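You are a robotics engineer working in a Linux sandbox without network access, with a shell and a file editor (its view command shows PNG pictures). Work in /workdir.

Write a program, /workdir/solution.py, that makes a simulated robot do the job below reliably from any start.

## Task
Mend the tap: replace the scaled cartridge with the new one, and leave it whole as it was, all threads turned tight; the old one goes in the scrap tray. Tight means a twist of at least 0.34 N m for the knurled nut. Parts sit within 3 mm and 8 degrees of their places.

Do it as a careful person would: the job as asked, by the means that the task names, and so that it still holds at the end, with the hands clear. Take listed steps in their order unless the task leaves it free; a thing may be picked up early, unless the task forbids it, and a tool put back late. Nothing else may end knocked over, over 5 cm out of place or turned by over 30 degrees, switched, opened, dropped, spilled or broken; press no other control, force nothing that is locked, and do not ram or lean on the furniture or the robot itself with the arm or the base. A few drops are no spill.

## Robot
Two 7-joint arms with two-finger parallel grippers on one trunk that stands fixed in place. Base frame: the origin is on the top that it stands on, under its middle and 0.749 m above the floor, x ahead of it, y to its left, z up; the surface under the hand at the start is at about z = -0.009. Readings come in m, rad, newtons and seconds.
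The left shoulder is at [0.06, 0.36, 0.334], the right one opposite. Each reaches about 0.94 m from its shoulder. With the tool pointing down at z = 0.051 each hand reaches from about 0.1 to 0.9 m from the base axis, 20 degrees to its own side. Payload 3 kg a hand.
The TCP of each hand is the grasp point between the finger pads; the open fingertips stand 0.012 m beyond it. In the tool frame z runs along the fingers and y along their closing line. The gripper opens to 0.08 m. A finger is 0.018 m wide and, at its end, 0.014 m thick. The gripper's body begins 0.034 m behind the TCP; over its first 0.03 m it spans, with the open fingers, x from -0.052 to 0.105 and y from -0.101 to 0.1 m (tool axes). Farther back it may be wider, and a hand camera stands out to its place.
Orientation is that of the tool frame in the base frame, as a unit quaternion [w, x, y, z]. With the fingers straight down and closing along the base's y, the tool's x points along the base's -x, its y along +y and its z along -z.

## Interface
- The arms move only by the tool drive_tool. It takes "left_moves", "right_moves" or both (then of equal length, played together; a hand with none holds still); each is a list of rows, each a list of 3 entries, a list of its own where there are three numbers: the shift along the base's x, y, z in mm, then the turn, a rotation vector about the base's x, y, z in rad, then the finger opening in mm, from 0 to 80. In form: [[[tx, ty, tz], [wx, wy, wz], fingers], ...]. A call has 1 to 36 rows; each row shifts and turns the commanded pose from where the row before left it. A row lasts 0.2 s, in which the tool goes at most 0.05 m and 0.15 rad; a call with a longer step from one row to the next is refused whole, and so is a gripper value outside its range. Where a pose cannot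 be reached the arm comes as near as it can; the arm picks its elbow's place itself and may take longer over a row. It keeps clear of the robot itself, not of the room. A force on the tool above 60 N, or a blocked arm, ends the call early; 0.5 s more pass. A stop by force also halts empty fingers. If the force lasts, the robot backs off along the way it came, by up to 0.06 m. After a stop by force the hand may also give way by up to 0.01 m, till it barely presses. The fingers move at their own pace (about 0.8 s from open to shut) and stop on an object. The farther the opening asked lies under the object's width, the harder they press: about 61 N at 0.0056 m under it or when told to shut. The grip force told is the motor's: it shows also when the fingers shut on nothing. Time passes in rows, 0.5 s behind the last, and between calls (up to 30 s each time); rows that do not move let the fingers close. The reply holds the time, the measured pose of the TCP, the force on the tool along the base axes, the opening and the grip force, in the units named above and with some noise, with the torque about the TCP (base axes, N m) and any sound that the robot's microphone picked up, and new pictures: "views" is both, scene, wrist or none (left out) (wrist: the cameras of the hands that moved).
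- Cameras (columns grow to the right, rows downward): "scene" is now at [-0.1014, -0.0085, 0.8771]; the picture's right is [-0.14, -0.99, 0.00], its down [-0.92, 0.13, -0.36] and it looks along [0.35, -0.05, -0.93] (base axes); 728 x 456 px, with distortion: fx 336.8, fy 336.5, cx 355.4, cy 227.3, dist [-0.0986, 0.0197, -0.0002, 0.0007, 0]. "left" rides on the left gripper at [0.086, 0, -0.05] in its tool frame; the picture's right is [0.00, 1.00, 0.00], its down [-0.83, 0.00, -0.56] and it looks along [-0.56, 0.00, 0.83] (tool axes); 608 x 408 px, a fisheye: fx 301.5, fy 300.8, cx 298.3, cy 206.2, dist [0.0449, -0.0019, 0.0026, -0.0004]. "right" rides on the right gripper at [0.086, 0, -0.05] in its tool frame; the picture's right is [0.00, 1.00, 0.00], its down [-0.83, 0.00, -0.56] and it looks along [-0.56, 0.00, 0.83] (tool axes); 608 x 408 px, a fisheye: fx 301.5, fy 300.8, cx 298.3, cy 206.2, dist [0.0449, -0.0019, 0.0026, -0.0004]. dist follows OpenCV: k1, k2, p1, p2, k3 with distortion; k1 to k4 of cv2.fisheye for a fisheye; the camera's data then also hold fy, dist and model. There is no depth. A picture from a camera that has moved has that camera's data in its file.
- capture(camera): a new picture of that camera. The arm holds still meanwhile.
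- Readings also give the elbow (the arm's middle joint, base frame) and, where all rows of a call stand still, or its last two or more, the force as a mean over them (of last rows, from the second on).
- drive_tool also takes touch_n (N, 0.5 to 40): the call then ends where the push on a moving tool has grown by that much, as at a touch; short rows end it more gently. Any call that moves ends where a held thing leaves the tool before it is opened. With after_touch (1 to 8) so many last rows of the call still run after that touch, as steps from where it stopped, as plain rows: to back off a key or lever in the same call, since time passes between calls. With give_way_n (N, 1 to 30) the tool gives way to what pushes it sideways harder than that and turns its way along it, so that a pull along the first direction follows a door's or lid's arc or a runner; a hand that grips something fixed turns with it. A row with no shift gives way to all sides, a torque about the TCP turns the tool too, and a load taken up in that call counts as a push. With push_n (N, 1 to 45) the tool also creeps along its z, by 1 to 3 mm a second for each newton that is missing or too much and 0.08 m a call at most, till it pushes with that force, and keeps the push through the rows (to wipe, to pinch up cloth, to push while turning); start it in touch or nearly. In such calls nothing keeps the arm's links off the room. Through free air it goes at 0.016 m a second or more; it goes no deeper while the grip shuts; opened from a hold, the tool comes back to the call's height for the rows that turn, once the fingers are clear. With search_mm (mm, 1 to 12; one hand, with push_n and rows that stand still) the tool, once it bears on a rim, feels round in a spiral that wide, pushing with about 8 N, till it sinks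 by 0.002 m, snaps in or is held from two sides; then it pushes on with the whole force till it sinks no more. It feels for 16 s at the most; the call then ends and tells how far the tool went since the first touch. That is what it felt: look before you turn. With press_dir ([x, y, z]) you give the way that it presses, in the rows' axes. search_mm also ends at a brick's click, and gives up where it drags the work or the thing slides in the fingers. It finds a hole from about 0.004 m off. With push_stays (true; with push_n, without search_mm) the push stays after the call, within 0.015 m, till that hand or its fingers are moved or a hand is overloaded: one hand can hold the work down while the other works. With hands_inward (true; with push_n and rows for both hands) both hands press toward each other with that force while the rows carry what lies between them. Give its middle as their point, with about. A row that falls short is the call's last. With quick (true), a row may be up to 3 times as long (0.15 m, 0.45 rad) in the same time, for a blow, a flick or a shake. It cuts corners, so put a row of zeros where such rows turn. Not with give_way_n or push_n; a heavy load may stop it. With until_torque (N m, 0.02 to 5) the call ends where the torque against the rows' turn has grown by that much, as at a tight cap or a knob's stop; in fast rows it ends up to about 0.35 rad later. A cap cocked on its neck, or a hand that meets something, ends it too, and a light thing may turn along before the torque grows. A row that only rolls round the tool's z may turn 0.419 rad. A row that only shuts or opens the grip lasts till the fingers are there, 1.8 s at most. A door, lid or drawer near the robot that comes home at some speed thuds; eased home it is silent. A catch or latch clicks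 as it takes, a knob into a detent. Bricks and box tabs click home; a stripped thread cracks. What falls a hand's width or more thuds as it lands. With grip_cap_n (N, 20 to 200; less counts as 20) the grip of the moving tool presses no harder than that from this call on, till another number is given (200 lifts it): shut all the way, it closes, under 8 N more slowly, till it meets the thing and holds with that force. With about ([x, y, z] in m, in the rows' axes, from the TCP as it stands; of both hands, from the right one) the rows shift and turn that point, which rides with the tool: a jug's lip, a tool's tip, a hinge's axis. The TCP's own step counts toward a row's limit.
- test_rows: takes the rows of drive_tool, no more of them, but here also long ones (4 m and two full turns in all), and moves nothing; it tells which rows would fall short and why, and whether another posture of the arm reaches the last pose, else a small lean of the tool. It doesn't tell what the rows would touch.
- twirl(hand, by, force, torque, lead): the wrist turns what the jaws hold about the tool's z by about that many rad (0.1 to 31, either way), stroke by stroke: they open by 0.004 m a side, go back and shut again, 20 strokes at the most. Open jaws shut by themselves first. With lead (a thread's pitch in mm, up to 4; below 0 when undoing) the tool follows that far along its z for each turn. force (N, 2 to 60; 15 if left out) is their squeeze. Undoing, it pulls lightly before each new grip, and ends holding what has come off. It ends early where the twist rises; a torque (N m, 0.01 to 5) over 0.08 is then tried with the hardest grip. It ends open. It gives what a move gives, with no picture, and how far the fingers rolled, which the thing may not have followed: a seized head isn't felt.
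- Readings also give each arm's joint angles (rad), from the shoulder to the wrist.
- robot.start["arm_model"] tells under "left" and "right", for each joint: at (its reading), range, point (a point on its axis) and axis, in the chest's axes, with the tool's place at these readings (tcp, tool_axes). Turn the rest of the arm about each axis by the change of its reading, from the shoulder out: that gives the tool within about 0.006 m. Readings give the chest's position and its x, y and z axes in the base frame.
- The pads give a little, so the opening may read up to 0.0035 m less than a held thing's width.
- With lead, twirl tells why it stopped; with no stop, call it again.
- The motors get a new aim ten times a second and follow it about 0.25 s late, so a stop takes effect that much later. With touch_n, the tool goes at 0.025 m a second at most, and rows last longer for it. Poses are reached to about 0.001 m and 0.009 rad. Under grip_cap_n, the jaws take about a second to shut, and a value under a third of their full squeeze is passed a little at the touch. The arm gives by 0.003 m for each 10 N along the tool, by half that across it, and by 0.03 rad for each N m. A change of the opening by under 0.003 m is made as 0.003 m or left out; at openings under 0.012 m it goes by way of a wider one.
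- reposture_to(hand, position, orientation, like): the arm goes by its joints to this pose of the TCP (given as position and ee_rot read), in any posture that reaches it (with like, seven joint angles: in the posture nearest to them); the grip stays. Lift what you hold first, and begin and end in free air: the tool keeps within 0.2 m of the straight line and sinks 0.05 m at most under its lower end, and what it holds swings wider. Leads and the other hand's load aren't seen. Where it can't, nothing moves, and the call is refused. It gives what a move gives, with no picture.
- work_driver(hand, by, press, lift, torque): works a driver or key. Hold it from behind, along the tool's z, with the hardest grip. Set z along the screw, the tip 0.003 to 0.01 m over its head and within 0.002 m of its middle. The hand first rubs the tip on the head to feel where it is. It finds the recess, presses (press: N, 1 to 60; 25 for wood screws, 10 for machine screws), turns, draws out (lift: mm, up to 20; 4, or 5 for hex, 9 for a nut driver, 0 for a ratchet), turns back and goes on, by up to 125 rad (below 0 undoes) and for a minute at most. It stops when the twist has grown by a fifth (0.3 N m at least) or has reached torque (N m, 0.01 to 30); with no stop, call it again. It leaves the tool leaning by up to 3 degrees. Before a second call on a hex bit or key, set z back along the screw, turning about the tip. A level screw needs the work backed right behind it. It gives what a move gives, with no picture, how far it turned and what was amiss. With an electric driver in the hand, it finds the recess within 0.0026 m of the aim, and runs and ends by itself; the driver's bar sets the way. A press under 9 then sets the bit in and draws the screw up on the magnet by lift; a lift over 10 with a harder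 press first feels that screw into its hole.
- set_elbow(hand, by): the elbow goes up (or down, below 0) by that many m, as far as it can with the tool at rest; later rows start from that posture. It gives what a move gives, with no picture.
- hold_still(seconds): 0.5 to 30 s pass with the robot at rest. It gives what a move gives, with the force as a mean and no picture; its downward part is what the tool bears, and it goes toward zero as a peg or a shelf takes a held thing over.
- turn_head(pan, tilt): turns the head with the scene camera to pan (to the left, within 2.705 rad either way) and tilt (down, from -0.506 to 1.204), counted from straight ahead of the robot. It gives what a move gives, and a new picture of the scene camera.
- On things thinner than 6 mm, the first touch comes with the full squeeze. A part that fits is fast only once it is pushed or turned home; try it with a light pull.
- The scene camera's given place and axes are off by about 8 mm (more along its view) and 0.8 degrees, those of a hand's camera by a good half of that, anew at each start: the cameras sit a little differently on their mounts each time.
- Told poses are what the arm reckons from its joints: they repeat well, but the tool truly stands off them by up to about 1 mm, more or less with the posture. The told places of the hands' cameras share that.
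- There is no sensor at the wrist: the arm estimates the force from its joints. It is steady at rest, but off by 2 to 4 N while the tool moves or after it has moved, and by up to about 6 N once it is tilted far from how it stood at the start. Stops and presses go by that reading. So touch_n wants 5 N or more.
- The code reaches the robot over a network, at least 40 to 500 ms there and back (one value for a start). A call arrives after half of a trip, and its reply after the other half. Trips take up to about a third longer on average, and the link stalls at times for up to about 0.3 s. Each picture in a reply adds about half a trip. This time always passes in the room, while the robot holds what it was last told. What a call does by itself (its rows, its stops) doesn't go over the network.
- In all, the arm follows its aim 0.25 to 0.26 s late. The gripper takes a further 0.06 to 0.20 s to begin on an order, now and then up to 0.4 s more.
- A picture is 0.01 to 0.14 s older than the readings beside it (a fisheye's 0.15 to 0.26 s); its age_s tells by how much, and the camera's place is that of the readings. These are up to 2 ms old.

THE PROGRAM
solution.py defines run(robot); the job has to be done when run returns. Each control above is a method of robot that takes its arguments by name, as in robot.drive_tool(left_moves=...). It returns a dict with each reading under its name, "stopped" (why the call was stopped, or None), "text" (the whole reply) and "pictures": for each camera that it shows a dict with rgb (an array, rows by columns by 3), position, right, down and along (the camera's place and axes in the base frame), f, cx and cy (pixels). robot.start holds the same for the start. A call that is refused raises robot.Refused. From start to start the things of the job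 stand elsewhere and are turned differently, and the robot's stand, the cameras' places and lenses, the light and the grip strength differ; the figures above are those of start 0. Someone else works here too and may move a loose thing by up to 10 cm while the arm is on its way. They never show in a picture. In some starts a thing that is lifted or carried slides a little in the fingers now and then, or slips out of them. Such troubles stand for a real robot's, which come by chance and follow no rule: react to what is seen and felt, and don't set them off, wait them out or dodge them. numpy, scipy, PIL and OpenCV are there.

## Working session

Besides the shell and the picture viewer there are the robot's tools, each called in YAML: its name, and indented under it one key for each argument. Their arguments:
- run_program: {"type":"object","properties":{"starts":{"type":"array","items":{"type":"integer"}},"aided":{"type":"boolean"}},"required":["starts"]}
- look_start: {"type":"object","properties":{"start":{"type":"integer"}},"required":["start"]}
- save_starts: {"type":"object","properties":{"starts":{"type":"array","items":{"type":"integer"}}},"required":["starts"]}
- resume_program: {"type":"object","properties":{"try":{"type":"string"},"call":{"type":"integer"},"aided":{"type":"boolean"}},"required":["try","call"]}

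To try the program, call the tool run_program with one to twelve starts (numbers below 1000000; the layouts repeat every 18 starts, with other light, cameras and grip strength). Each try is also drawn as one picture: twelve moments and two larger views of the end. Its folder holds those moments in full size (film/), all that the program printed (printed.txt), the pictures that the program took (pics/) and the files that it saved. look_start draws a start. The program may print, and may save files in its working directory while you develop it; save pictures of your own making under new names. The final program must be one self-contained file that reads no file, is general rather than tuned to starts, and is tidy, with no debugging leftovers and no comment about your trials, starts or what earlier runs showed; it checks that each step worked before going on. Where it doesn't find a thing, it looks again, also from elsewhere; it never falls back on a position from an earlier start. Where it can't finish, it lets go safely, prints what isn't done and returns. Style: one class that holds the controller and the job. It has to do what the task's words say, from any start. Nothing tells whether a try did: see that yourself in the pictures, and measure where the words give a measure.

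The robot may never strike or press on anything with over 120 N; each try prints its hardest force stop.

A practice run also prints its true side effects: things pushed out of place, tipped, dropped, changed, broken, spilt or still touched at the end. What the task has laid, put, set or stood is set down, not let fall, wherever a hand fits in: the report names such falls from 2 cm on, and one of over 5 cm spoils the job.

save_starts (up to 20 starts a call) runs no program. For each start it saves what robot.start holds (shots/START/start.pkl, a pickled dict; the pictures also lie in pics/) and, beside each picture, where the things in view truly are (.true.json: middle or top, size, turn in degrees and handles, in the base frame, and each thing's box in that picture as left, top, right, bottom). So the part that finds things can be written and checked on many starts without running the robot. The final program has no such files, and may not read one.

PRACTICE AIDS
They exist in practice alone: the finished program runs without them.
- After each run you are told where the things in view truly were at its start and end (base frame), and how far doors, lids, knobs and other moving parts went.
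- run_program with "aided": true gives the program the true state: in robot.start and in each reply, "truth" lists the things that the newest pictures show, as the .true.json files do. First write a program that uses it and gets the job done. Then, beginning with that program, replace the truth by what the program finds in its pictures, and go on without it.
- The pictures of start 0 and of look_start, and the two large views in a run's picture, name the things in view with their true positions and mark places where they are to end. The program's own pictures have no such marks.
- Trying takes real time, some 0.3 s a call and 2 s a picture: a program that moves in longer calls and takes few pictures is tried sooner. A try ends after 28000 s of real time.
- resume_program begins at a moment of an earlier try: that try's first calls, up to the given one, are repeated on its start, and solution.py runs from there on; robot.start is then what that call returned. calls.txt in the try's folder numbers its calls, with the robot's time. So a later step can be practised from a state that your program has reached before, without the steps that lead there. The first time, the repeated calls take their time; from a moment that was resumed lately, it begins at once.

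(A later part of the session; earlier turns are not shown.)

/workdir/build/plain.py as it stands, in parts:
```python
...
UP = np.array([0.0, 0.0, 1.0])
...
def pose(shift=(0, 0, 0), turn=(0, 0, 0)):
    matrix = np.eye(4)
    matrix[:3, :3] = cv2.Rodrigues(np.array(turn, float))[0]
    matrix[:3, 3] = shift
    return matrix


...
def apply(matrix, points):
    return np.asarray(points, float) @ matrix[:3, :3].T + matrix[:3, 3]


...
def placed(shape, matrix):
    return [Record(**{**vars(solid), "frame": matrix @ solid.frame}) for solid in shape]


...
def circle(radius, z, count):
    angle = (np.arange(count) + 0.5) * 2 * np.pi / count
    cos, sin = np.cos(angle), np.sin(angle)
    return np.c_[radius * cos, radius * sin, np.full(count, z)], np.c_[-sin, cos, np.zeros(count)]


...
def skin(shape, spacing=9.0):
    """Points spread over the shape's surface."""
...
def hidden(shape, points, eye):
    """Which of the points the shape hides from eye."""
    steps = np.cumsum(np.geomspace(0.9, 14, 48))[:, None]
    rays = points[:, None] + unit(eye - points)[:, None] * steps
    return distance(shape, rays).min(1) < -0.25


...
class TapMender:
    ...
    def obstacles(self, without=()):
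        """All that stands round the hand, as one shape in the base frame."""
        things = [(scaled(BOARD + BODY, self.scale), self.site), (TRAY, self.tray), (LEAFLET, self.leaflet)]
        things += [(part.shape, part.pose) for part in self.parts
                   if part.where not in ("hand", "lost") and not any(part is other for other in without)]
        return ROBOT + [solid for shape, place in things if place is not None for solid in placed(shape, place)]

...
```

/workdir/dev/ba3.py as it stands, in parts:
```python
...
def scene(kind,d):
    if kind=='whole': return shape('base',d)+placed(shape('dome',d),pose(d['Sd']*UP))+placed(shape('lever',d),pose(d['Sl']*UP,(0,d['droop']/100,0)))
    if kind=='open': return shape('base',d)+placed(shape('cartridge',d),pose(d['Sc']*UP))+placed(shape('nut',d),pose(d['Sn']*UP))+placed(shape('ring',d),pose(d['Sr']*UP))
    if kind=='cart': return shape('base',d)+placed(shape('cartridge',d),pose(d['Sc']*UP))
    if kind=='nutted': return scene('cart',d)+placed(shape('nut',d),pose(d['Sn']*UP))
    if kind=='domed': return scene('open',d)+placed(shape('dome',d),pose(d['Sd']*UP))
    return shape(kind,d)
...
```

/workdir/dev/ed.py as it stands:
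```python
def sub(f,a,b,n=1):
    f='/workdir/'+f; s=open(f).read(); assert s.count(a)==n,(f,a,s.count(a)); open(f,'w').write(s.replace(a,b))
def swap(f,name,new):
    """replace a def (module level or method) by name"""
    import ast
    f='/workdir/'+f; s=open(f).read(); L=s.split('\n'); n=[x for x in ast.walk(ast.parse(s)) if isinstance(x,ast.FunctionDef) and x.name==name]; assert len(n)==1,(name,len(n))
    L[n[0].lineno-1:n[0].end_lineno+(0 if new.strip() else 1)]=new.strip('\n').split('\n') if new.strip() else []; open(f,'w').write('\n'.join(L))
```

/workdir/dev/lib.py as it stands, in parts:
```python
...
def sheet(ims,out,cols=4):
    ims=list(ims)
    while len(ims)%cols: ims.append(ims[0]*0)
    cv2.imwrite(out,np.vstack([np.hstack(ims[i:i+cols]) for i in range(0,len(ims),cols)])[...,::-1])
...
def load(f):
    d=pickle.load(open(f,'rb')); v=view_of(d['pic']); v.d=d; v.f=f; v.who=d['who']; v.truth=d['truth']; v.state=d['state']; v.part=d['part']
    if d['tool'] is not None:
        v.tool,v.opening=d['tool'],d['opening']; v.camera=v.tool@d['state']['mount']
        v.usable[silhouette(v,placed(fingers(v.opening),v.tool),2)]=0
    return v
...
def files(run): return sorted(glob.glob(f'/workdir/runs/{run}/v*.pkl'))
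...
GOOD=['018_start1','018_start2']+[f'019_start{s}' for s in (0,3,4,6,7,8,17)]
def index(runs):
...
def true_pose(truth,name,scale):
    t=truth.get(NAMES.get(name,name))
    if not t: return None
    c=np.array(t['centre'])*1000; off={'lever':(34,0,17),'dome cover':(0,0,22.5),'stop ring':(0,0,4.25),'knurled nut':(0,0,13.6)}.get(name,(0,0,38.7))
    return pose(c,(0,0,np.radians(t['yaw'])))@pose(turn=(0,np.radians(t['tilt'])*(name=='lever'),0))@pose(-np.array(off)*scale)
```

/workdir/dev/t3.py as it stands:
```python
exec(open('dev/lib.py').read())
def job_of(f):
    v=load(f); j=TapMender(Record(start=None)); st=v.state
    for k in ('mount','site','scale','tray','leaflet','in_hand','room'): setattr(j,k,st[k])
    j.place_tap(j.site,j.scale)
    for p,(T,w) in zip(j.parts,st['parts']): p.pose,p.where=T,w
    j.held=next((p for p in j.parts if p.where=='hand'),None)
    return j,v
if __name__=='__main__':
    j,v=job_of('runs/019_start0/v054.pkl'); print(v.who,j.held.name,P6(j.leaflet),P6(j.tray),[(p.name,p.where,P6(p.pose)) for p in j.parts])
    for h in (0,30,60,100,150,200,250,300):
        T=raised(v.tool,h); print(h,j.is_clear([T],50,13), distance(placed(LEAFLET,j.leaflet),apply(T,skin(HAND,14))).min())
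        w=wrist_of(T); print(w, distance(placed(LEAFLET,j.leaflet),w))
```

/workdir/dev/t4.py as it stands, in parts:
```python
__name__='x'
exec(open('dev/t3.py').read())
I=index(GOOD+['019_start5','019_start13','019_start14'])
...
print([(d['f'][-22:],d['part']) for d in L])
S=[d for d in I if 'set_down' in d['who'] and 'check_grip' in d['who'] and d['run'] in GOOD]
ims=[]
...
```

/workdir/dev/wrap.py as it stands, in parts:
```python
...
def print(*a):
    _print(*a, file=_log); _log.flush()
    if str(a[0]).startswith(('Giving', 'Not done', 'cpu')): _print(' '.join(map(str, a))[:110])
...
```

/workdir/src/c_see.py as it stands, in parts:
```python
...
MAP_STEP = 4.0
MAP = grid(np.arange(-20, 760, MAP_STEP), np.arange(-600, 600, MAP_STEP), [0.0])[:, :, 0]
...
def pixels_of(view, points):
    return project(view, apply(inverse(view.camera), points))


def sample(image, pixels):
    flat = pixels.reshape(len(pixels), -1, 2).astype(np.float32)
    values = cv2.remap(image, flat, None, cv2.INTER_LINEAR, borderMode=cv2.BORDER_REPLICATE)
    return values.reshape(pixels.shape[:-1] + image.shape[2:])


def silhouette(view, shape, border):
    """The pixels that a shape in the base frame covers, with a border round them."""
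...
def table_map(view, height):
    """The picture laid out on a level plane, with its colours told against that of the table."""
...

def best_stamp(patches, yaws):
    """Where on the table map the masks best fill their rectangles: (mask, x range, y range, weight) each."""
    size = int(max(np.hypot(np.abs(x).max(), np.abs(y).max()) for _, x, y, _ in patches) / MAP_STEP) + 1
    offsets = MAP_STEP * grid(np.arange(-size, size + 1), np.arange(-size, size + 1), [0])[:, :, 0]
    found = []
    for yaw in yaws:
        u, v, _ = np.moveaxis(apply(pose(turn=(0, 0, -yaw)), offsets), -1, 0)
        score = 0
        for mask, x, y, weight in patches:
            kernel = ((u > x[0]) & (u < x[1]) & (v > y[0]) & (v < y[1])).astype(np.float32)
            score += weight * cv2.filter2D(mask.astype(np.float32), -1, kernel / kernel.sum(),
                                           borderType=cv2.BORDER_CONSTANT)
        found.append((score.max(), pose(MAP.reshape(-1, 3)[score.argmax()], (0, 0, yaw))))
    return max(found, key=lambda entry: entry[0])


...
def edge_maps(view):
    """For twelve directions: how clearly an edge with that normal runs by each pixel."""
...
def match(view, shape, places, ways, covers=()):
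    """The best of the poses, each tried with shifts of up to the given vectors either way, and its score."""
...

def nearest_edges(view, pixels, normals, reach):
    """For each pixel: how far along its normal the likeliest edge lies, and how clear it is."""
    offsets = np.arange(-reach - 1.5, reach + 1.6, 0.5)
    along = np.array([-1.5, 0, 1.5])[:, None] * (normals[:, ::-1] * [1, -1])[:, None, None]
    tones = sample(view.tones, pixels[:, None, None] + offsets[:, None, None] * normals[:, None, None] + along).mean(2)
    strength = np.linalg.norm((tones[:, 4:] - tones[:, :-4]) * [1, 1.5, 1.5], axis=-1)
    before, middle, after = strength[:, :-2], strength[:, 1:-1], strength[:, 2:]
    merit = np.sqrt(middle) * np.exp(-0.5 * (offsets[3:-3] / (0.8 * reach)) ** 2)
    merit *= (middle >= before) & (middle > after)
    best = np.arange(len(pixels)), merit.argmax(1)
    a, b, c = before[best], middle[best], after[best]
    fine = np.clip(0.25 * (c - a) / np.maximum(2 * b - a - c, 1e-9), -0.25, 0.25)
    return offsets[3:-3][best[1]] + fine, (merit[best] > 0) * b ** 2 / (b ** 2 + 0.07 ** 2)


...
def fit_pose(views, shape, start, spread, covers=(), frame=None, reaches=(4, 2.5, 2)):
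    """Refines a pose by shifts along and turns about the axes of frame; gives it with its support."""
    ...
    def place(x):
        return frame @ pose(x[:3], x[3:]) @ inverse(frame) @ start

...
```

View /tmp/a.png

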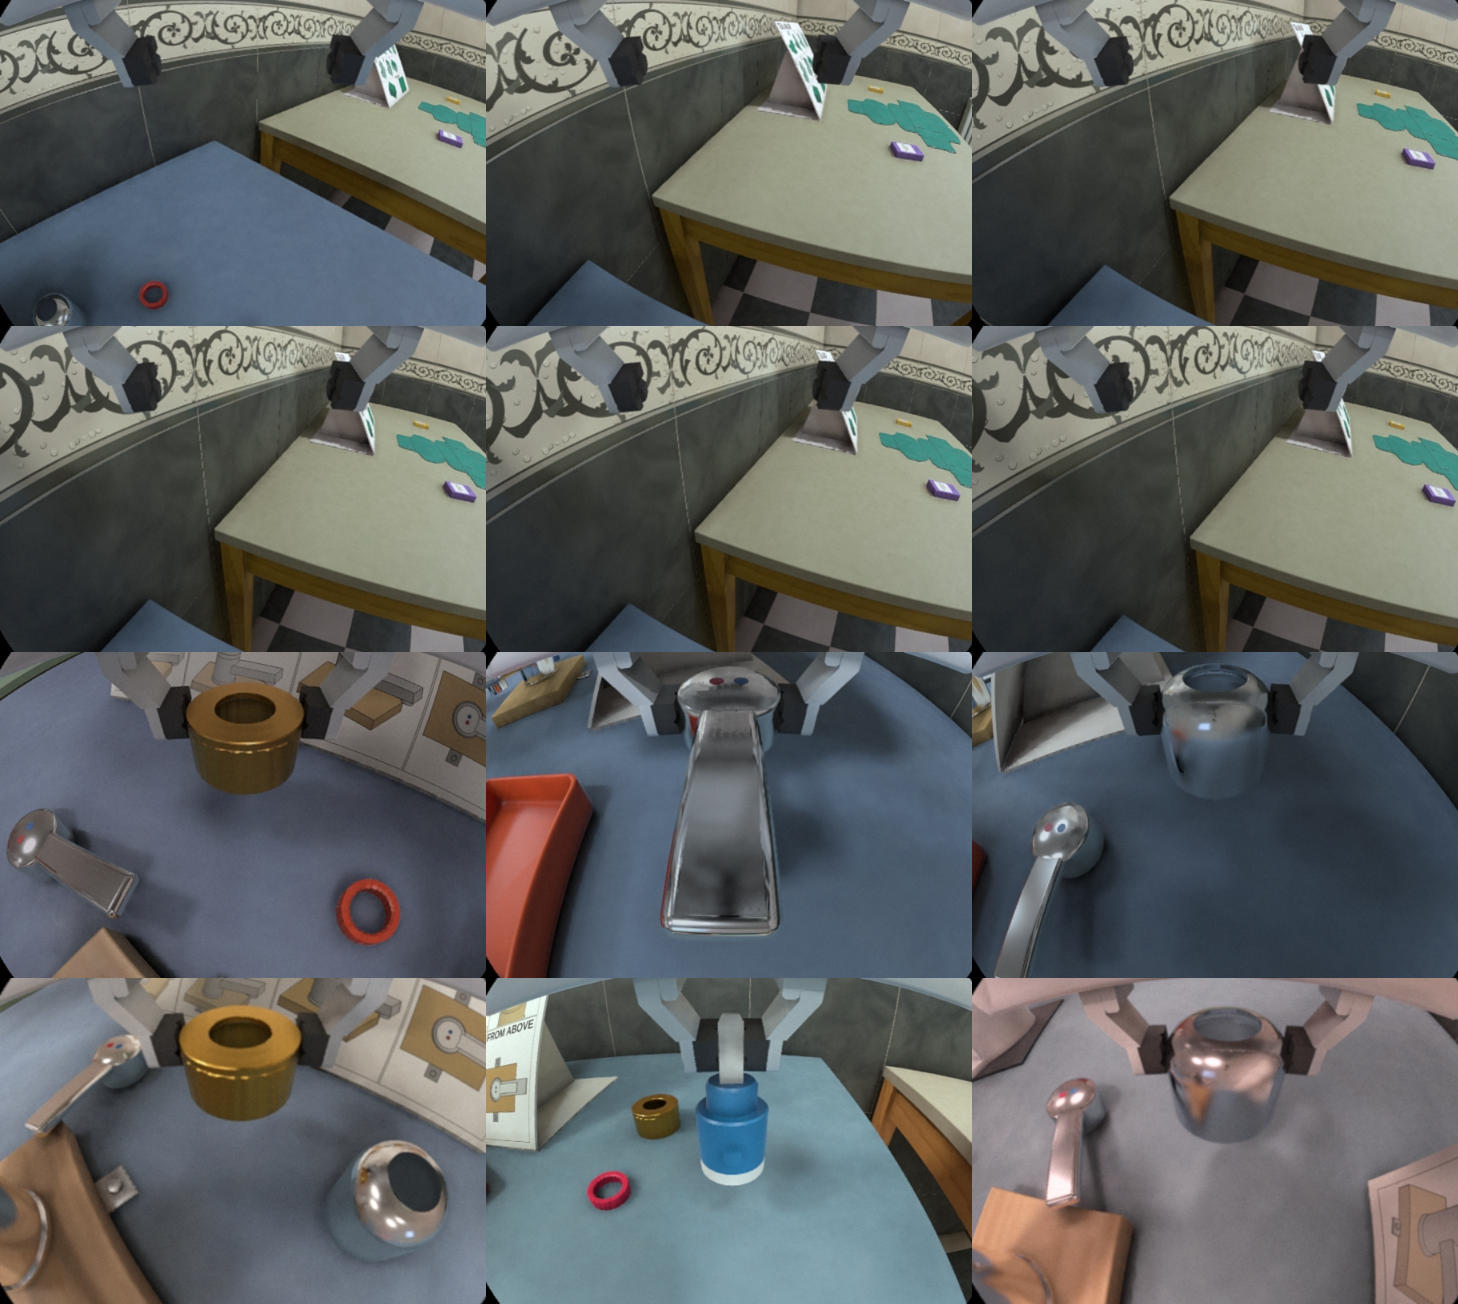

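```bash
cd /workdir && cat > dev/t5.py <<'E'
__name__='x'
exec(open('dev/t3.py').read())
def top_of(room):
    m=np.zeros(room.shape,np.uint8)
    n,lab,st,_=cv2.connectedComponentsWithStats((room>14).astype(np.uint8))
    keep=np.isin(lab,[i for i in range(1,n) if st[i,4]>0.15*st[1:,4].max()])
    cv2.fillConvexPoly(m,cv2.convexHull(cv2.findNonZero(keep.astype(np.uint8))),1); return m
def busy_map(j,view,without=()):
    known=j.obstacles(without)+(placed(j.held.shape,view.tool@j.in_hand) if j.held else [])
    edges=edge_maps(view).max(0)*~silhouette(view,known,4)
    px=pixels_of(view,MAP+(j.site[2,3]+15)*UP)
    return cv2.GaussianBlur(sample(cv2.blur(edges,(5,5))*view.usable,px)*top_of(j.room),(0,0),3),edges
I=index(GOOD)
ims=[]
for run in GOOD[:6]:
    j,_=job_of(files(run)[6]); v=load(files(run)[0]); b,e=busy_map(j,v,[j.new])
    t=table_map(v,j.site[2,3]); im=np.dstack([np.clip(b*700,0,255),top_of(j.room)*80,t.bare*120]).astype(np.uint8)
    ims.append(cv2.resize(im[::-1,::-1],(486,326)))
S=[d for d in I if 'set_down' in d['who'] and 'check_grip' in d['who']]
for d in S[3::7][:6]:
    j,v=job_of(d['f']); b,e=busy_map(j,v,[p for p in j.parts if p.where=='table'])
    im=np.asarray(v.lens['rgb']).copy(); im[...,1]=np.maximum(im[...,1],e*255); ims.append(cv2.resize(im[::-1,::-1],(486,326)))
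sheet(ims,'/tmp/a.png',3)
E
python3 dev/t5.py
```

```text
Traceback (most recent call last):
  File "/workdir/dev/t5.py", line 16, in <module>
    j,_=job_of(files(run)[6]); v=load(files(run)[0]); b,e=busy_map(j,v,[j.new])
                                                          ~~~~~~~~^^^^^^^^^^^^^
  File "/workdir/dev/t5.py", line 9, in busy_map
    known=j.obstacles(without)+(placed(j.held.shape,view.tool@j.in_hand) if j.held else [])
                                                    ^^^^^^^^^
AttributeError: 'types.SimpleNamespace' object has no attribute 'tool'
```

View /tmp/a.png

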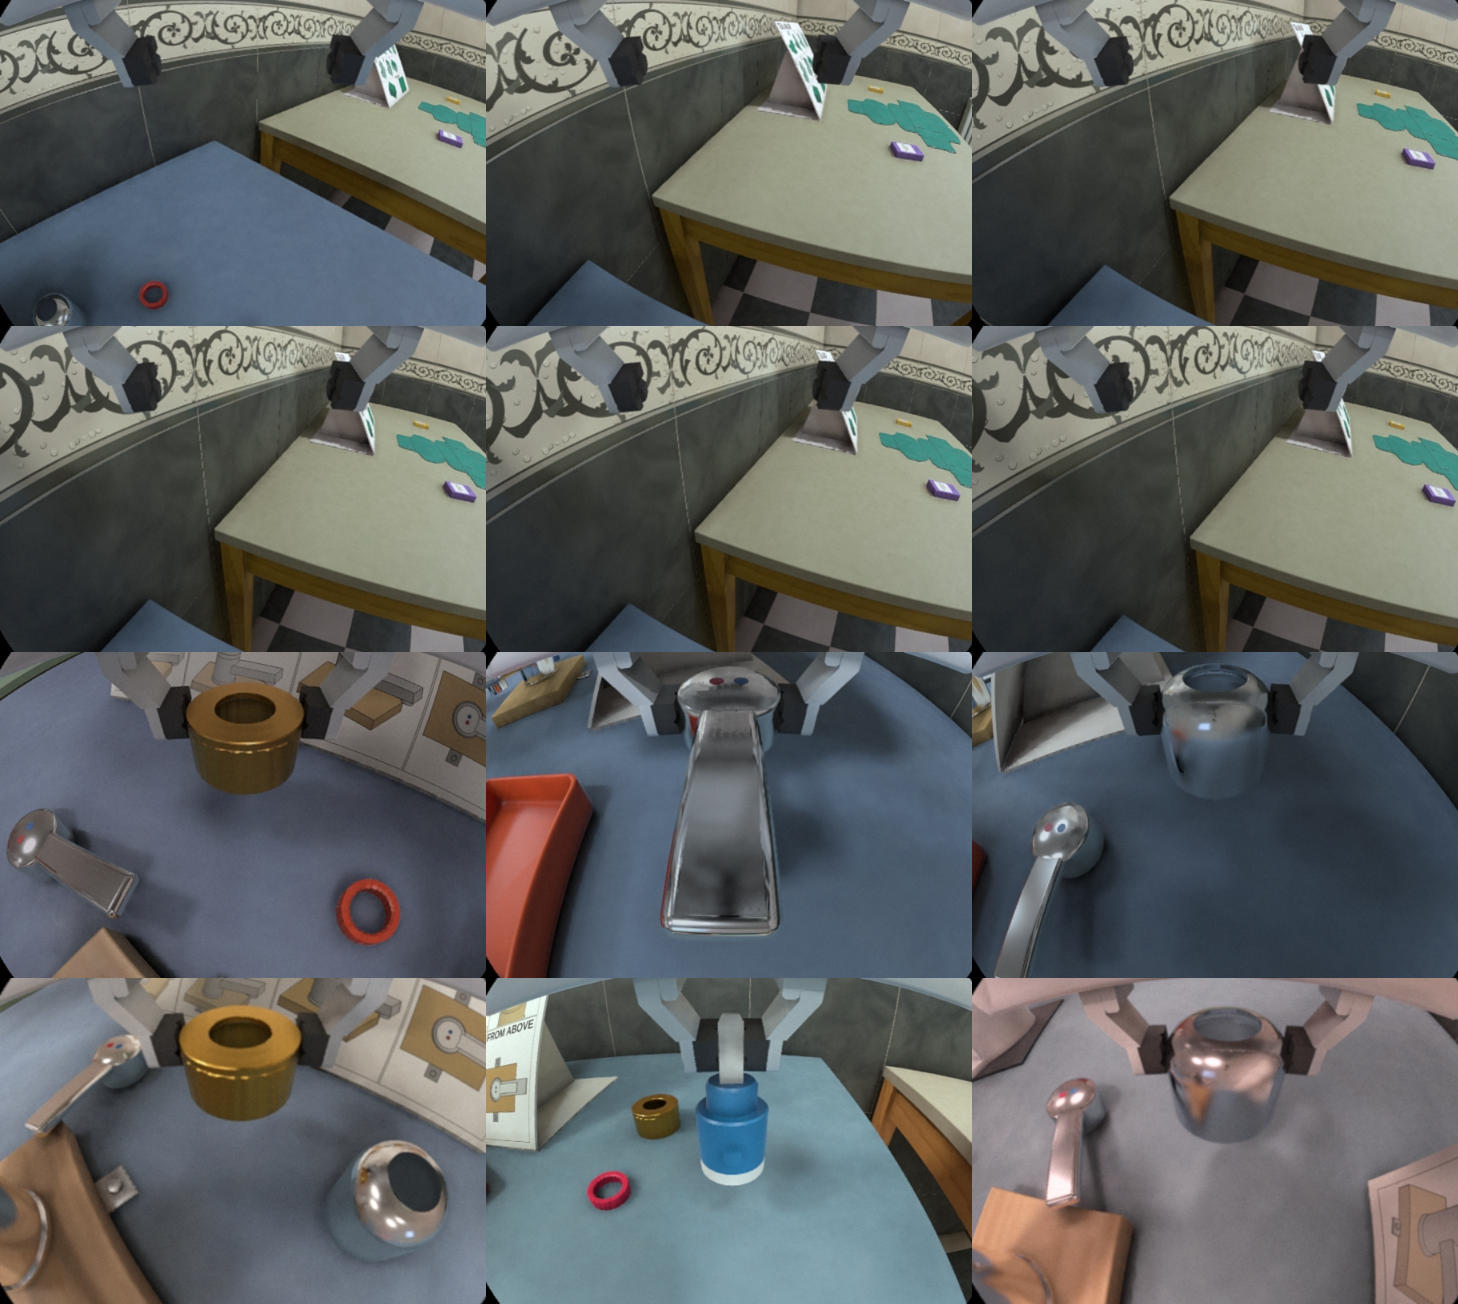

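```bash
cd /workdir && sed -i 's/files(run)\[6\]/files(run)[5]/; s/(486,326)/(400,268)/g' dev/t5.py && python3 dev/t5.py && echo ok
```

```text
ok
```

View /tmp/a.png

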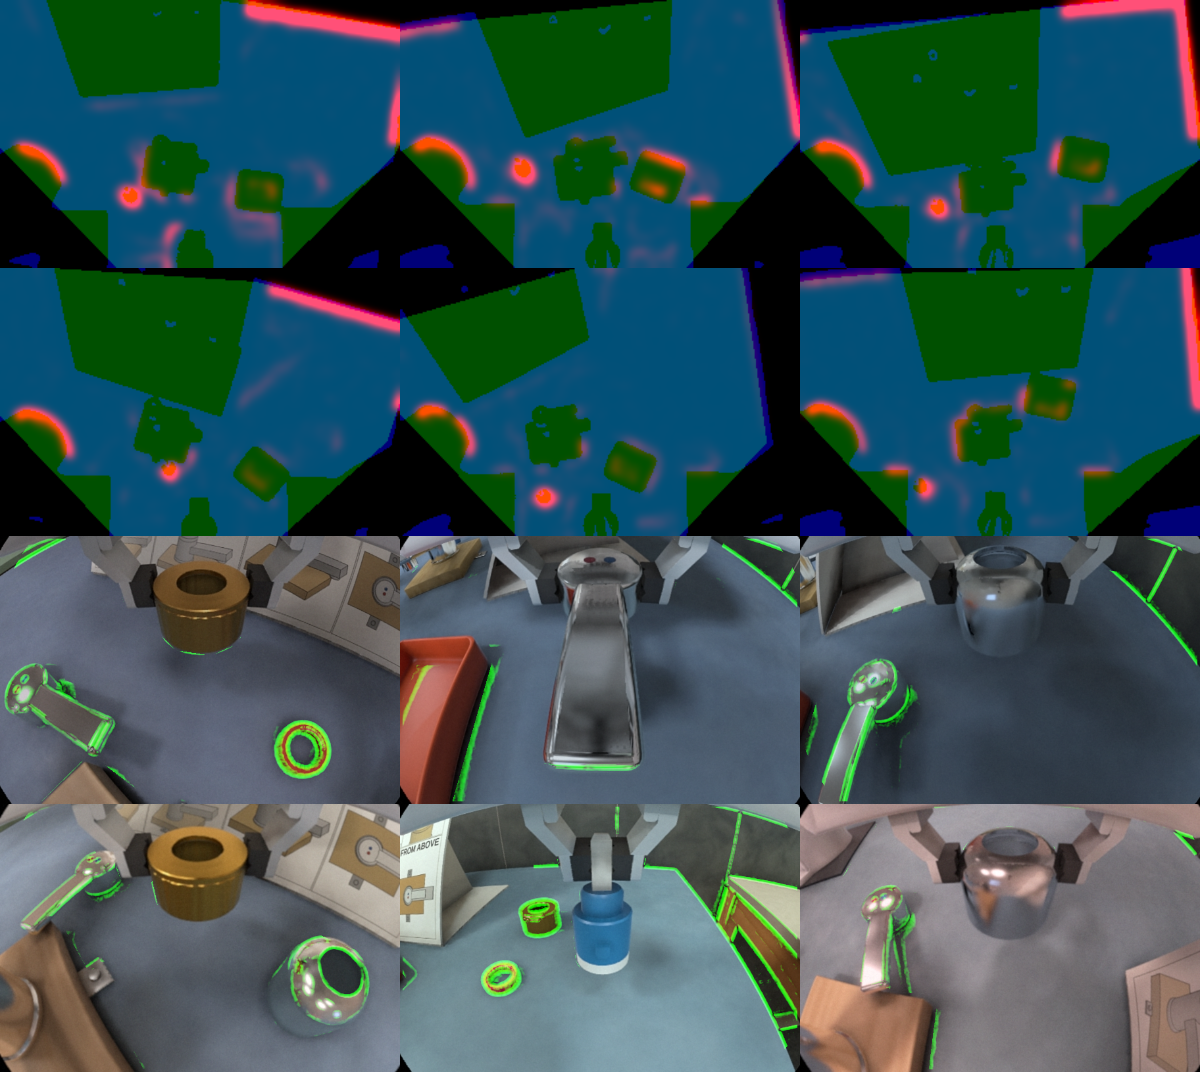

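```bash
cd /workdir && cp -r src src_v1 && python3 - <<'E'
exec(open('dev/ed.py').read())
# ---- c_see
sub('src/c_see.py','''def nearest_edges(view''','''def clutter(view, known, area, height):
    """Points of the area where edges of all directions crowd outside of the known shape, the plainest first."""
    pixels, unknown = pixels_of(view, MAP + height * UP), ~silhouette(view, known, 3)
    layers = (sample(cv2.blur(layer * unknown, (5, 5)) * view.usable, pixels) for layer in edge_maps(view)[::3])
    crowd = np.min([cv2.GaussianBlur(layer, (0, 0), 14 / MAP_STEP) for layer in layers], 0) * area
    peaks = (crowd == cv2.dilate(crowd, np.ones((11, 11)))) & (crowd > 0.012)
    return MAP[peaks][np.argsort(-crowd[peaks])]


def nearest_edges(view''')
sub('src/c_see.py','''def best_stamp(''','''def table_top(room):
    """The part of the map that the table covers: the hull of its large bare patches."""
    _, labels, stats, _ = cv2.connectedComponentsWithStats((room > 10).astype(np.uint8))
    large = 1 + np.flatnonzero(stats[1:, cv2.CC_STAT_AREA] > 0.15 * stats[1:, cv2.CC_STAT_AREA].max())
    hull = cv2.convexHull(cv2.findNonZero(np.isin(labels, large).astype(np.uint8)))
    return cv2.fillConvexPoly(np.zeros(room.shape, np.uint8), hull, 1)


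def best_stamp(''')
E
cat > dev/t6.py <<'E'
__name__='x'
exec(open('dev/t3.py').read())
I=index(GOOD)
def tint(view,shape,place):
    P=apply(place,skin(shape,4)); P=P[~hidden(placed(shape,place),P,view.camera[:3,3])]
    px=pixels_of(view,P); t=np.median(sample(view.tones,px),0)
    ring=sample(view.tones,pixels_of(view,place[:3,3]+circle(45,0,40)[0])); return t-np.median(ring,0),t
R=[]
S=[d for d in I if d['tool'] is not None and ('approach' in d['who'] or 'measure_open_tap' in d['who']) and d['state']['room' if 0 else 'tray'] is not None]
for d in S[::3]:
    j,v=job_of(d['f']); parked=[p for p in j.parts if p.where=='table']
    t=time.time(); C=clutter(v,j.obstacles(parked),table_top(j.room),j.site[2,3]+15)
    T={p.name:true_pose(d['truth'],p.name,j.scale) for p in parked}; T={k:x for k,x in T.items() if x is not None}
    covers=j.obstacles(parked)
    for c in C[:6]:
        near=min(T,key=lambda k:np.hypot(*(T[k][:2,3]-c[:2])),default=None); dist=np.hypot(*(T[near][:2,3]-c[:2])) if near else 999
        res={}
        for p in (j.lever,j.dome,j.ring,j.nut,j.new):
            yaws=np.arange(0,p.period,0.25) if p.period else [0]
            sc,pl=match(v,p.shape,[pose(c+j.site[2,3]*UP,y*UP) for y in yaws],[(25,0,0),(0,25,0)])
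            pl,su=fit_pose([v],p.shape,pl,(3,3,0.3,0.003,0.003,0.1 if p.period else 0.001),covers)
            err=np.hypot(*(pl[:2,3]-T[p.name][:2,3])) if p.name in T else 999
            res[p.name]=(sc,su,err,*tint(v,p.shape,pl))
        R.append((d['f'],near,dist,np.linalg.norm(c-v.camera[:3,3]),res))
pickle.dump(R,open('/tmp/R.pk','wb'))
E
time python3 dev/t6.py; python3 - <<'E'
import pickle,numpy as np
np.set_printoptions(precision=2,suppress=True,linewidth=200)
R=pickle.load(open('/tmp/R.pk','rb')); print(len(R))
for n in R[0][4]:
    good=[r for r in R if r[4][n][2]<6]; bad=[r for r in R if r[4][n][2]>25]; miss=[r for r in R if r[1]==n and r[2]<40 and r[4][n][2]>=6]
    q=lambda L,f,p=(0,10,50,90,100):np.percentile([f(r[4][n]) for r in L],p)
    print(n,len(good),len(miss),len(bad),'peak dist',np.percentile([r[2] for r in good],[50,90,100]),'miss dist',[(int(r[2]),int(r[3])) for r in miss][:12])
    print('  good sc',q(good,lambda x:x[0]),'su',q(good,lambda x:x[1]),'red',q(good,lambda x:x[3][1]),'blue',q(good,lambda x:x[3][2]))
    print('  abs red',q(good,lambda x:x[4][1]),'blue',q(good,lambda x:x[4][2]))
    print('  bad sc',q(bad,lambda x:x[0],(50,90,97,100)),'su',q(bad,lambda x:x[1],(50,90,97,100)))
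print('ghost peaks',sum(r[2]>60 for r in R))
E
```

```text
147
lever 26 5 118 peak dist [10.21 18.93 23.73] miss dist [(35, 296), (39, 569), (4, 258), (20, 430), (17, 349)]
  good sc [0.29 0.36 0.48 0.56 0.63] su [0.3  0.42 0.57 0.64 0.73] red [-0.03  0.    0.07  0.1   0.11] blue [-0.11 -0.1  -0.07 -0.01  0.05]
  abs red [-0.06 -0.05  0.02  0.05  0.12] blue [-0.09 -0.05 -0.01  0.06  0.09]
  bad sc [0.27 0.41 0.47 0.55] su [0.3  0.42 0.47 0.58]
dome cover 22 5 125 peak dist [24.64 29.89 33.12] miss dist [(38, 430), (35, 212), (26, 191), (30, 372), (19, 404)]
  good sc [0.12 0.23 0.37 0.5  0.51] su [0.24 0.38 0.55 0.62 0.64] red [-0.02 -0.02  0.    0.04  0.06] blue [-0.07 -0.05 -0.02  0.    0.02]
  abs red [-0.14 -0.13 -0.08 -0.01  0.04] blue [0.   0.02 0.06 0.1  0.11]
  bad sc [0.17 0.26 0.31 0.45] su [0.23 0.34 0.41 0.6 ]
stop ring 8 0 138 peak dist [12.87 22.41 24.33] miss dist []
  good sc [0.57 0.61 0.7  0.75 0.76] su [0.61 0.72 0.8  0.83 0.85] red [0.36 0.38 0.42 0.7  0.83] blue [-0.14 -0.12 -0.05  0.05  0.15]
  abs red [0.29 0.31 0.37 0.54 0.64] blue [-0.02 -0.01  0.04  0.12  0.21]
  bad sc [0.25 0.36 0.43 0.56] su [0.29 0.41 0.45 0.53]
knurled nut 7 0 140 peak dist [14.32 18.17 19.24] miss dist []
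  good sc [0.67 0.69 0.72 0.74 0.76] su [0.47 0.56 0.71 0.76 0.76] red [0.16 0.16 0.18 0.19 0.19] blue [-0.39 -0.39 -0.32 -0.25 -0.24]
  abs red [0.03 0.06 0.13 0.2  0.2 ] blue [-0.31 -0.31 -0.23 -0.16 -0.15]
  bad sc [0.2  0.3  0.35 0.69] su [0.25 0.35 0.41 0.75]
new cartridge 24 3 121 peak dist [11.87 22.72 28.02] miss dist [(32, 394), (36, 370), (35, 429)]
  good sc [0.26 0.38 0.48 0.55 0.61] su [0.52 0.54 0.66 0.71 0.74] red [-0.23 -0.13 -0.1  -0.06  0.09] blue [-0.04  0.04  0.1   0.17  0.32]
  abs red [-0.3  -0.26 -0.16 -0.06 -0.03] blue [0.01 0.12 0.16 0.33 0.47]
  bad sc [0.18 0.24 0.27 0.29] su [0.25 0.33 0.4  0.49]
ghost peaks 44
real	1m50.714s
user	2m7.560s
sys	0m0.441s
```

```bash
cd /workdir && grep -n "stopped\|out of reach" runs/01[89]*/log.txt | grep -v "changed by as much\|sank and\|torque grew\| test " | cut -c1-330 | head -20; python3 - <<'E'
import re,glob,numpy as np
np.set_printoptions(precision=2,suppress=True,linewidth=200)
for f in sorted(glob.glob('/workdir/runs/019*/log.txt')):
    J=np.array([eval(m) for m in re.findall(r'\((\[[-0-9., ]+\]), \[',open(f).read())]); print(f[14:26],J.min(0),J.max(0))
E
grep -v "^   " runs/019_start6/log.txt | grep -n "insert" | cut -c1-250 | sed -n '1,12p;60,110p'
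```

```text
runs/019_start0/log.txt:280: 385.3 insert>lower>move [195.8, 39.0, 115.0] h95.4 l0.4 F[4.5, 2.0, -2.3] Tz-0.01 w45.9 ['stopped in row 23 : the force on the tool passed its limit at 74 N (the readings are from after the stop)']
runs/019_start13/log.txt:533: 751.8 insert [251.5, 0.2, 150.8] h87.8 l19.5 F[-0.4, -2.4, 0.9] Tz-0.02 w52.6 ['the right tool went since the first touch: [0.0006, -0.004, -0.0158]', 'stopped in row 3 : the force on the tool passed its limit at 82 N (the readings are from after the stop)']
runs/019_start13/log.txt:536:Trying again: the dome cover stopped 26 mm over its seat
runs/019_start17/log.txt:196: 266.9 pick>approach>go_above>travel [309.4, -133.3, 127.6] h58.3 l1.2 F[2.9, -1.9, -1.9] Tz0.00 w33.8 ([-0.518, -1.218, 1.546, 2.808, 1.449, 1.236, -1.19], ["right hand out of reach, approached as far as the arm can: row 25 (row 25: the arm would meet the robot's body; short by 0.004 m and 0.07 rad)
runs/019_start17/log.txt:197:Trying again: the arm was stopped on its way
runs/019_start3/log.txt:150: 227.6 lift_clear>rise>move [269.2, 114.1, 185.5] h-148.4 l0.0 F[-0.4, -0.4, -1.2] Tz0.00 w10.9 ['stopped in row 5 : the held thing left the tool']
runs/019_start4/log.txt:234: 301.2 lift_clear>rise>move [396.4, 153.2, 49.2] h80.0 l0.1 F[1.5, -2.7, 1.7] Tz0.17 w34.4 ['stopped in row 3 : the held thing left the tool']
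019_start0/l [-1.36 -0.72 -0.11  1.61 -1.18  0.16 -2.89] [1.02 0.9  2.2  3.03 1.08 1.16 1.15]
019_start13/ [-1.27 -0.92  0.27  1.76 -0.55  0.25 -2.34] [0.84 0.75 2.31 2.98 0.91 0.87 0.93]
019_start14/ [ 0.49 -0.08  0.4   1.81 -0.43  0.66 -2.21] [0.78 0.75 0.63 2.43 0.05 0.87 0.88]
019_start17/ [-0.58 -1.22  0.11  1.65 -0.54  0.3  -3.44] [0.97 0.81 1.55 3.03 1.45 1.24 0.56]
019_start3/l [-0.25 -0.47  0.14  1.74 -0.32  0.24 -2.16] [0.97 0.73 1.5  2.81 0.5  0.88 0.92]
019_start4/l [ 0.39 -0.19  0.21  1.58 -0.61  0.25 -2.1 ] [0.96 0.83 0.86 3.   0.32 0.89 1.1 ]
019_start5/l [ 0.53 -0.26  0.2   1.67 -0.46  0.38 -2.19] [0.78 0.79 0.43 2.71 0.04 0.86 1.04]
019_start6/l [-0.09 -0.23 -2.07  1.63 -0.53 -0.17 -2.31] [1.9  0.78 0.7  2.94 0.6  0.85 1.09]
019_start7/l [-1.47 -0.83  0.09  1.52 -0.81  0.14 -2.28] [0.85 0.96 2.46 3.03 1.04 1.04 0.86]
019_start8/l [ 0.48 -0.41 -0.82  1.82 -0.54  0.24 -2.95] [2.12 0.7  0.65 3.03 0.39 0.88 1.5 ]
154: 389.8 insert>carry_over>travel [245.7, 48.4, 183.0] h4.8 l0.3 F[0.9, 0.0, 0.3] Tz0.15 w9.7 ([1.559, -0.047, -0.417, 2.562, -0.04, 0.621, 1.091], [])
155: 391.0 insert>check_grip>look [245.8, 48.3, 183.3] h4.8 l0.3 F[0.9, 0.0, 0.3] Tz0.15 w9.7 
156: 392.7 insert>move [245.8, 48.1, 172.0] h4.8 l0.3 F[-0.5, -0.4, 0.5] Tz0.07 w9.7 
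157: 396.1 insert>lower>move [245.2, 48.6, 142.5] h4.9 l0.2 F[0.4, -0.9, 1.7] Tz0.03 w9.7 ['stopped in row 11 : the force on the tool changed by as much as was asked']
158: 413.4 insert [246.0, 48.6, 141.7] h3.4 l0.3 F[2.7, -3.3, 10.2] Tz-0.03 w9.7 ['the right tool went since the first touch: [0.0011, -0.0001, -0.0009]']
159: 415.9 insert>let_go>set_fingers [245.9, 48.6, 141.7] h3.4 l0.4 F[0.7, 0.0, 0.2] Tz0.11 w33.7 
160: 417.3 insert>let_go>rise>move [244.4, 48.3, 151.9] h3.4 l0.8 F[0.9, 0.1, -0.9] Tz-0.12 w33.7 
161: 418.4 insert>let_go>look [244.4, 48.4, 151.8] h3.4 l0.8 F[0.9, 0.1, -0.8] Tz-0.12 w33.7 
162: 420.9 insert>let_go>rise>move [244.5, 48.7, 199.7] h3.4 l0.8 F[-0.7, -0.4, 0.3] Tz-0.02 w33.7 
171: 443.4 insert>carry_over>travel [245.2, 49.2, 201.0] h95.3 l0.3 F[-0.5, -1.0, 0.2] Tz-0.12 w46.2 ([1.581, -0.089, -0.44, 2.543, -0.061, 0.684, -0.471], [])
172: 444.6 insert>check_grip>look [245.1, 49.3, 200.8] h95.2 l0.3 F[-0.4, -0.9, 0.4] Tz-0.08 w46.2 
173: 446.1 insert>move [245.3, 48.6, 189.7] h95.2 l0.3 F[0.2, -0.6, 0.5] Tz-0.05 w46.2 
221: 584.6 insert>tighten [244.1, 48.5, 123.2] h136.9 l0.0 F[-1.0, -0.1, 1.1] Tz0.41 w45.8 
222: 586.8 insert>tighten>regrip_nut [243.9, 48.9, 125.8] h-149.5 l0.2 F[-0.2, 0.0, -0.6] Tz-0.11 w57.6 
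223: 588.0 insert>tighten>regrip_nut>move [243.8, 47.8, 125.7] h-149.4 l0.4 F[0.8, 0.2, 0.4] Tz-0.13 w57.6 
224: 589.8 insert>tighten>regrip_nut>set_fingers [243.6, 47.8, 124.6] h-149.3 l0.3 F[-0.4, 0.3, 0.0] Tz0.09 w46.2 
225: 599.8 insert>tighten [243.7, 48.0, 124.3] h10.9 l0.5 F[0.6, -0.9, 3.5] Tz0.34 w45.8 
226: 601.0 insert>tighten [243.7, 48.0, 124.3] h10.8 l0.6 F[1.5, 4.5, 1.1] Tz0.16 w45.8 
227: 604.6 insert>tighten>regrip_nut [243.5, 47.7, 126.6] h-148.5 l0.3 F[0.7, -0.6, 1.3] Tz0.01 w56.8 
228: 605.8 insert>tighten>regrip_nut>move [244.7, 47.7, 125.7] h-149.5 l0.3 F[0.2, -1.8, 0.9] Tz-0.09 w56.8 
229: 607.9 insert>tighten>regrip_nut>set_fingers [244.4, 48.1, 125.7] h-149.4 l0.3 F[0.1, -1.8, 1.5] Tz0.07 w46.0 
230: 610.5 insert>tighten [244.5, 48.1, 124.5] h-177.5 l0.1 F[1.1, -0.4, 1.3] Tz-0.18 w46.0 ['stopped in row 7 : the torque grew by the amount asked']
231: 611.7 insert>tighten [243.6, 48.0, 124.4] h-179.1 l0.2 F[2.5, -1.4, 1.0] Tz0.41 w46.0 
232: 612.9 insert>tighten [243.2, 48.1, 124.4] h178.2 l0.2 F[-0.8, -0.8, 1.2] Tz0.40 w46.2 
233: 614.1 insert>tighten [243.1, 48.1, 124.4] h175.2 l0.2 F[0.0, 0.2, 1.3] Tz0.33 w46.2 
234: 615.3 insert>tighten [243.8, 48.1, 124.4] h172.2 l0.2 F[1.4, -0.5, 1.0] Tz0.28 w46.2 
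235: 616.4 insert>tighten [243.4, 48.2, 124.4] h169.1 l0.2 F[-0.4, -2.0, 2.5] Tz0.28 w46.2 
236: 617.6 insert>tighten [243.4, 48.2, 124.4] h166.0 l0.2 F[-0.5, -0.2, 0.1] Tz0.17 w46.2 
237: 618.8 insert>tighten [243.4, 48.3, 124.4] h163.1 l0.2 F[-0.8, -0.8, 0.9] Tz-0.02 w45.8 
238: 620.7 insert>tighten>regrip_nut [243.4, 48.5, 126.1] h-148.8 l0.4 F[0.0, -0.3, 1.0] Tz-0.03 w57.6 
239: 621.9 insert>tighten>regrip_nut>move [244.8, 47.6, 124.9] h-149.1 l0.4 F[-0.2, 0.2, 1.3] Tz-0.02 w57.6 
240: 624.2 insert>tighten>regrip_nut>set_fingers [244.3, 48.1, 125.1] h-149.1 l0.4 F[0.5, 0.3, 1.4] Tz-0.13 w46.0 
241: 634.6 insert>tighten [244.1, 48.3, 124.1] h11.0 l0.3 F[0.1, 0.4, 0.5] Tz0.30 w46.0 
242: 636.5 insert>tighten [244.1, 48.3, 124.2] h10.7 l0.3 F[0.9, 2.1, -0.3] Tz0.11 w46.0 
243: 640.8 insert>tighten>regrip_nut [244.8, 47.8, 126.5] h-149.4 l0.3 F[-0.7, 0.4, 0.7] Tz-0.05 w57.0 
244: 642.0 insert>tighten>regrip_nut>move [243.2, 48.1, 124.8] h-148.9 l0.3 F[0.0, 1.2, 0.9] Tz-0.01 w57.0 
245: 644.0 insert>tighten>regrip_nut>set_fingers [243.5, 47.8, 124.7] h-148.9 l0.3 F[0.1, -3.2, 2.3] Tz0.01 w46.0 
246: 648.4 insert>tighten [243.4, 48.6, 124.6] h154.1 l0.1 F[-2.3, -1.8, 2.6] Tz-0.01 w45.8 ['stopped in row 12 : the torque grew by the amount asked']
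247: 649.6 insert>tighten [243.3, 48.6, 124.6] h152.2 l0.1 F[-1.2, -0.7, 0.8] Tz0.55 w46.0 
248: 650.8 insert>tighten [243.2, 48.8, 124.5] h149.3 l0.1 F[-0.9, 0.6, -0.2] Tz0.42 w46.2 
249: 652.0 insert>tighten [243.7, 48.6, 124.5] h146.4 l0.2 F[-0.4, 0.6, -0.1] Tz0.47 w46.2 
250: 653.2 insert>tighten [243.6, 48.7, 124.5] h143.3 l0.1 F[0.7, 0.0, -0.7] Tz0.23 w46.2 
251: 654.3 insert>tighten [243.6, 48.8, 124.5] h140.1 l0.1 F[-0.2, -0.7, 1.0] Tz0.20 w46.2 
252: 655.5 insert>tighten [243.6, 48.8, 124.5] h137.4 l0.1 F[-0.1, -0.2, -0.5] Tz0.17 w46.2 
253: 656.7 insert>tighten [243.7, 48.8, 124.5] h134.7 l0.1 F[0.3, -0.8, 0.5] Tz0.21 w45.8 
255: 658.3 insert>let_go>set_fingers [243.7, 48.8, 124.4] h133.9 l0.1 F[0.1, 0.0, 0.1] Tz-0.04 w69.7 
256: 659.7 insert>let_go>rise>move [243.7, 48.3, 138.3] h133.9 l0.1 F[-0.5, 0.8, 0.2] Tz-0.12 w69.7 
257: 661.0 insert>let_go>look [243.7, 48.4, 138.1] h133.9 l0.1 F[-0.5, 0.8, 0.3] Tz-0.13 w69.7 
258: 663.3 insert>let_go>rise>move [243.7, 48.1, 186.9] h133.9 l0.1 F[0.7, 0.0, -2.0] Tz-0.03 w69.7 
267: 683.3 insert>carry_over>travel [244.7, 49.2, 191.1] h94.8 l0.2 F[0.3, -0.4, 0.6] Tz0.00 w32.1 ([1.4, -0.063, -0.255, 2.553, -0.028, 0.648, -0.485], [])
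268: 684.5 insert>check_grip>look [245.0, 48.9, 191.1] h94.6 l0.2 F[0.4, -0.3, 0.6] Tz0.00 w32.1 
269: 686.0 insert>move [244.0, 48.8, 177.7] h94.6 l0.6 F[0.1, -0.1, 0.4] Tz0.12 w32.1 
270: 690.3 insert>lower>move [244.3, 49.0, 134.3] h94.6 l0.1 F[0.0, -0.4, 2.2] Tz0.06 w32.1 ['stopped in row 16 : the force on the tool changed by as much as was asked']
271: 695.0 insert [244.4, 48.2, 133.8] h94.6 l0.5 F[0.0, 0.0, 0.5] Tz-0.17 w32.1 ['the right tool went since the first touch: [0.0, -0.0009, -0.0004]', 'stopped in row 3 : it sank and bears again, or is held from two sides']
272: 696.5 insert>let_go>set_fingers [244.4, 48.3, 133.8] h94.6 l0.5 F[-0.1, -0.6, 0.7] Tz-0.17 w57.2 
273: 697.9 insert>let_go>rise>move [244.2, 47.7, 147.6] h94.6 l0.5 F[0.2, -1.6, -0.8] Tz-0.04 w57.2 
274: 699.1 insert>let_go>look [244.2, 47.8, 147.5] h94.6 l0.5 F[0.2, -1.6, -0.8] Tz-0.04 w57.2 
275: 701.4 insert>let_go>rise>move [244.8, 47.9, 196.6] h94.6 l0.6 F[-1.4, 1.0, 0.5] Tz-0.11 w57.2 
284: 719.5 insert>carry_over>travel [244.3, 49.5, 209.1] h94.9 l0.3 F[-0.1, -0.2, 1.2] Tz0.04 w48.4 ([1.318, -0.103, -0.171, 2.543, -0.031, 0.696, -0.487], [])
285: 720.7 insert>check_grip>look [244.3, 49.4, 209.3] h94.9 l0.2 F[-0.1, -0.2, 1.1] Tz0.04 w48.4 
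286: 722.3 insert>move [243.5, 48.6, 197.5] h95.1 l0.3 F[0.5, -0.6, 1.1] Tz0.02 w48.4 
287: 728.5 insert>lower>move [244.1, 48.3, 126.8] h94.9 l0.2 F[0.1, 0.1, 0.3] Tz0.10 w51.0 ['stopped in row 26 : the force on the tool changed by as much as was asked']
288: 730.0 insert>lower>move [244.2, 48.3, 126.8] h94.9 l0.2 F[0.0, 0.2, 0.0] Tz0.15 w51.0 ['stopped in row 2 : the force on the tool changed by as much as was asked']
```

```bash
cd /workdir && python3 - <<'E'
import json,glob
import numpy as np
for s in range(0,18,2):
    d=json.load(open(glob.glob(f'shots/{s}/pics/*scene.true.json')[0]))
    T=d if isinstance(d,list) else d.get('things',d)
    print([ (t['name'],t.get('size'),t.get('centre'),t.get('yaw')) for t in T if isinstance(t,dict) and 'leaflet' in t['name']])
print(d)
E
grep -h "push\|snap" runs/022_start6/log.txt | cut -c1-200
```

```text
[('mixer tap leaflet', [0.446, 0.205, 0.282], [0.381, 0.116, 0.132], -81.0)]
[('mixer tap leaflet', [0.446, 0.205, 0.282], [0.507, 0.044, 0.135], -73.0)]
[('mixer tap leaflet', [0.425, 0.195, 0.268], [0.545, 0.267, 0.126], -64.0)]
[('mixer tap leaflet', [0.443, 0.203, 0.28], [0.531, -0.01, 0.138], -84.0)]
[('mixer tap leaflet', [0.397, 0.182, 0.251], [0.495, -0.163, 0.122], -109.0)]
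[('mixer tap leaflet', [0.431, 0.197, 0.272], [0.616, -0.024, 0.132], -64.0)]
[('mixer tap leaflet', [0.402, 0.185, 0.254], [0.557, -0.111, 0.122], -70.0)]
[('mixer tap leaflet', [0.449, 0.206, 0.283], [0.595, -0.047, 0.141], -106.0)]
[('mixer tap leaflet', [0.414, 0.19, 0.262], [0.56, -0.182, 0.125], -108.0)]
{'time_s': 0.0, 'things': [{'name': 'new cartridge', 'centre': [0.216, 0.104, 0.036], 'size': [0.037, 0.043, 0.084], 'yaw': -27.0, 'tilt': 0, 'foot_top_z': [-0.006, 0.078], 'box': [310, 232, 325, 251]}, {'name': 'tap lever', 'centre': [0.244, -0.063, 0.163], 'size': [0.119, 0.046, 0.038], 'yaw': -100.0, 'tilt': 2, 'foot_top_z': [0.142, 0.184], 'box': [354, 197, 404, 218]}, {'name': 'dome cover', 'centre': [0.251, -0.027, 0.119], 'size': [0.056, 0.056, 0.049], 'yaw': -100.0, 'tilt': 0, 'foot_top_z': [0.094, 0.144], 'box': [353, 208, 374, 228]}, {'name': 'scrap', 'top': [0.258, -0.282, -0.002], 'size': [0.123, 0.094], 'yaw': -131.0}, {'name': 'mixer tap leaflet', 'centre': [0.56, -0.182, 0.125], 'size': [0.414, 0.19, 0.262], 'yaw': -108.0, 'tilt': 0, 'foot_top_z': [-0.006, 0.255], 'box': [337, 54, 501, 182]}]}
push 10
push 15
push 20
push 25
 753.1  [244.3, 48.3, 123.5] h94.9 l1.2 F[-5.5, -8.7, 30.8] Tz0.01 w50.8 ['heard: snap']
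push 30
{'stopped': None, 'clock': 753.1, 'chest position': [-0.0001, 0.0, 0.3338], 'chest axes': [[1.0, 0.0, 0.0003], [0.0, 1.0, 0.0001], [-0.0003, -0.0001, 1.0]], 'head pan, tilt': [-0.079, 1.201], 'heard':
```

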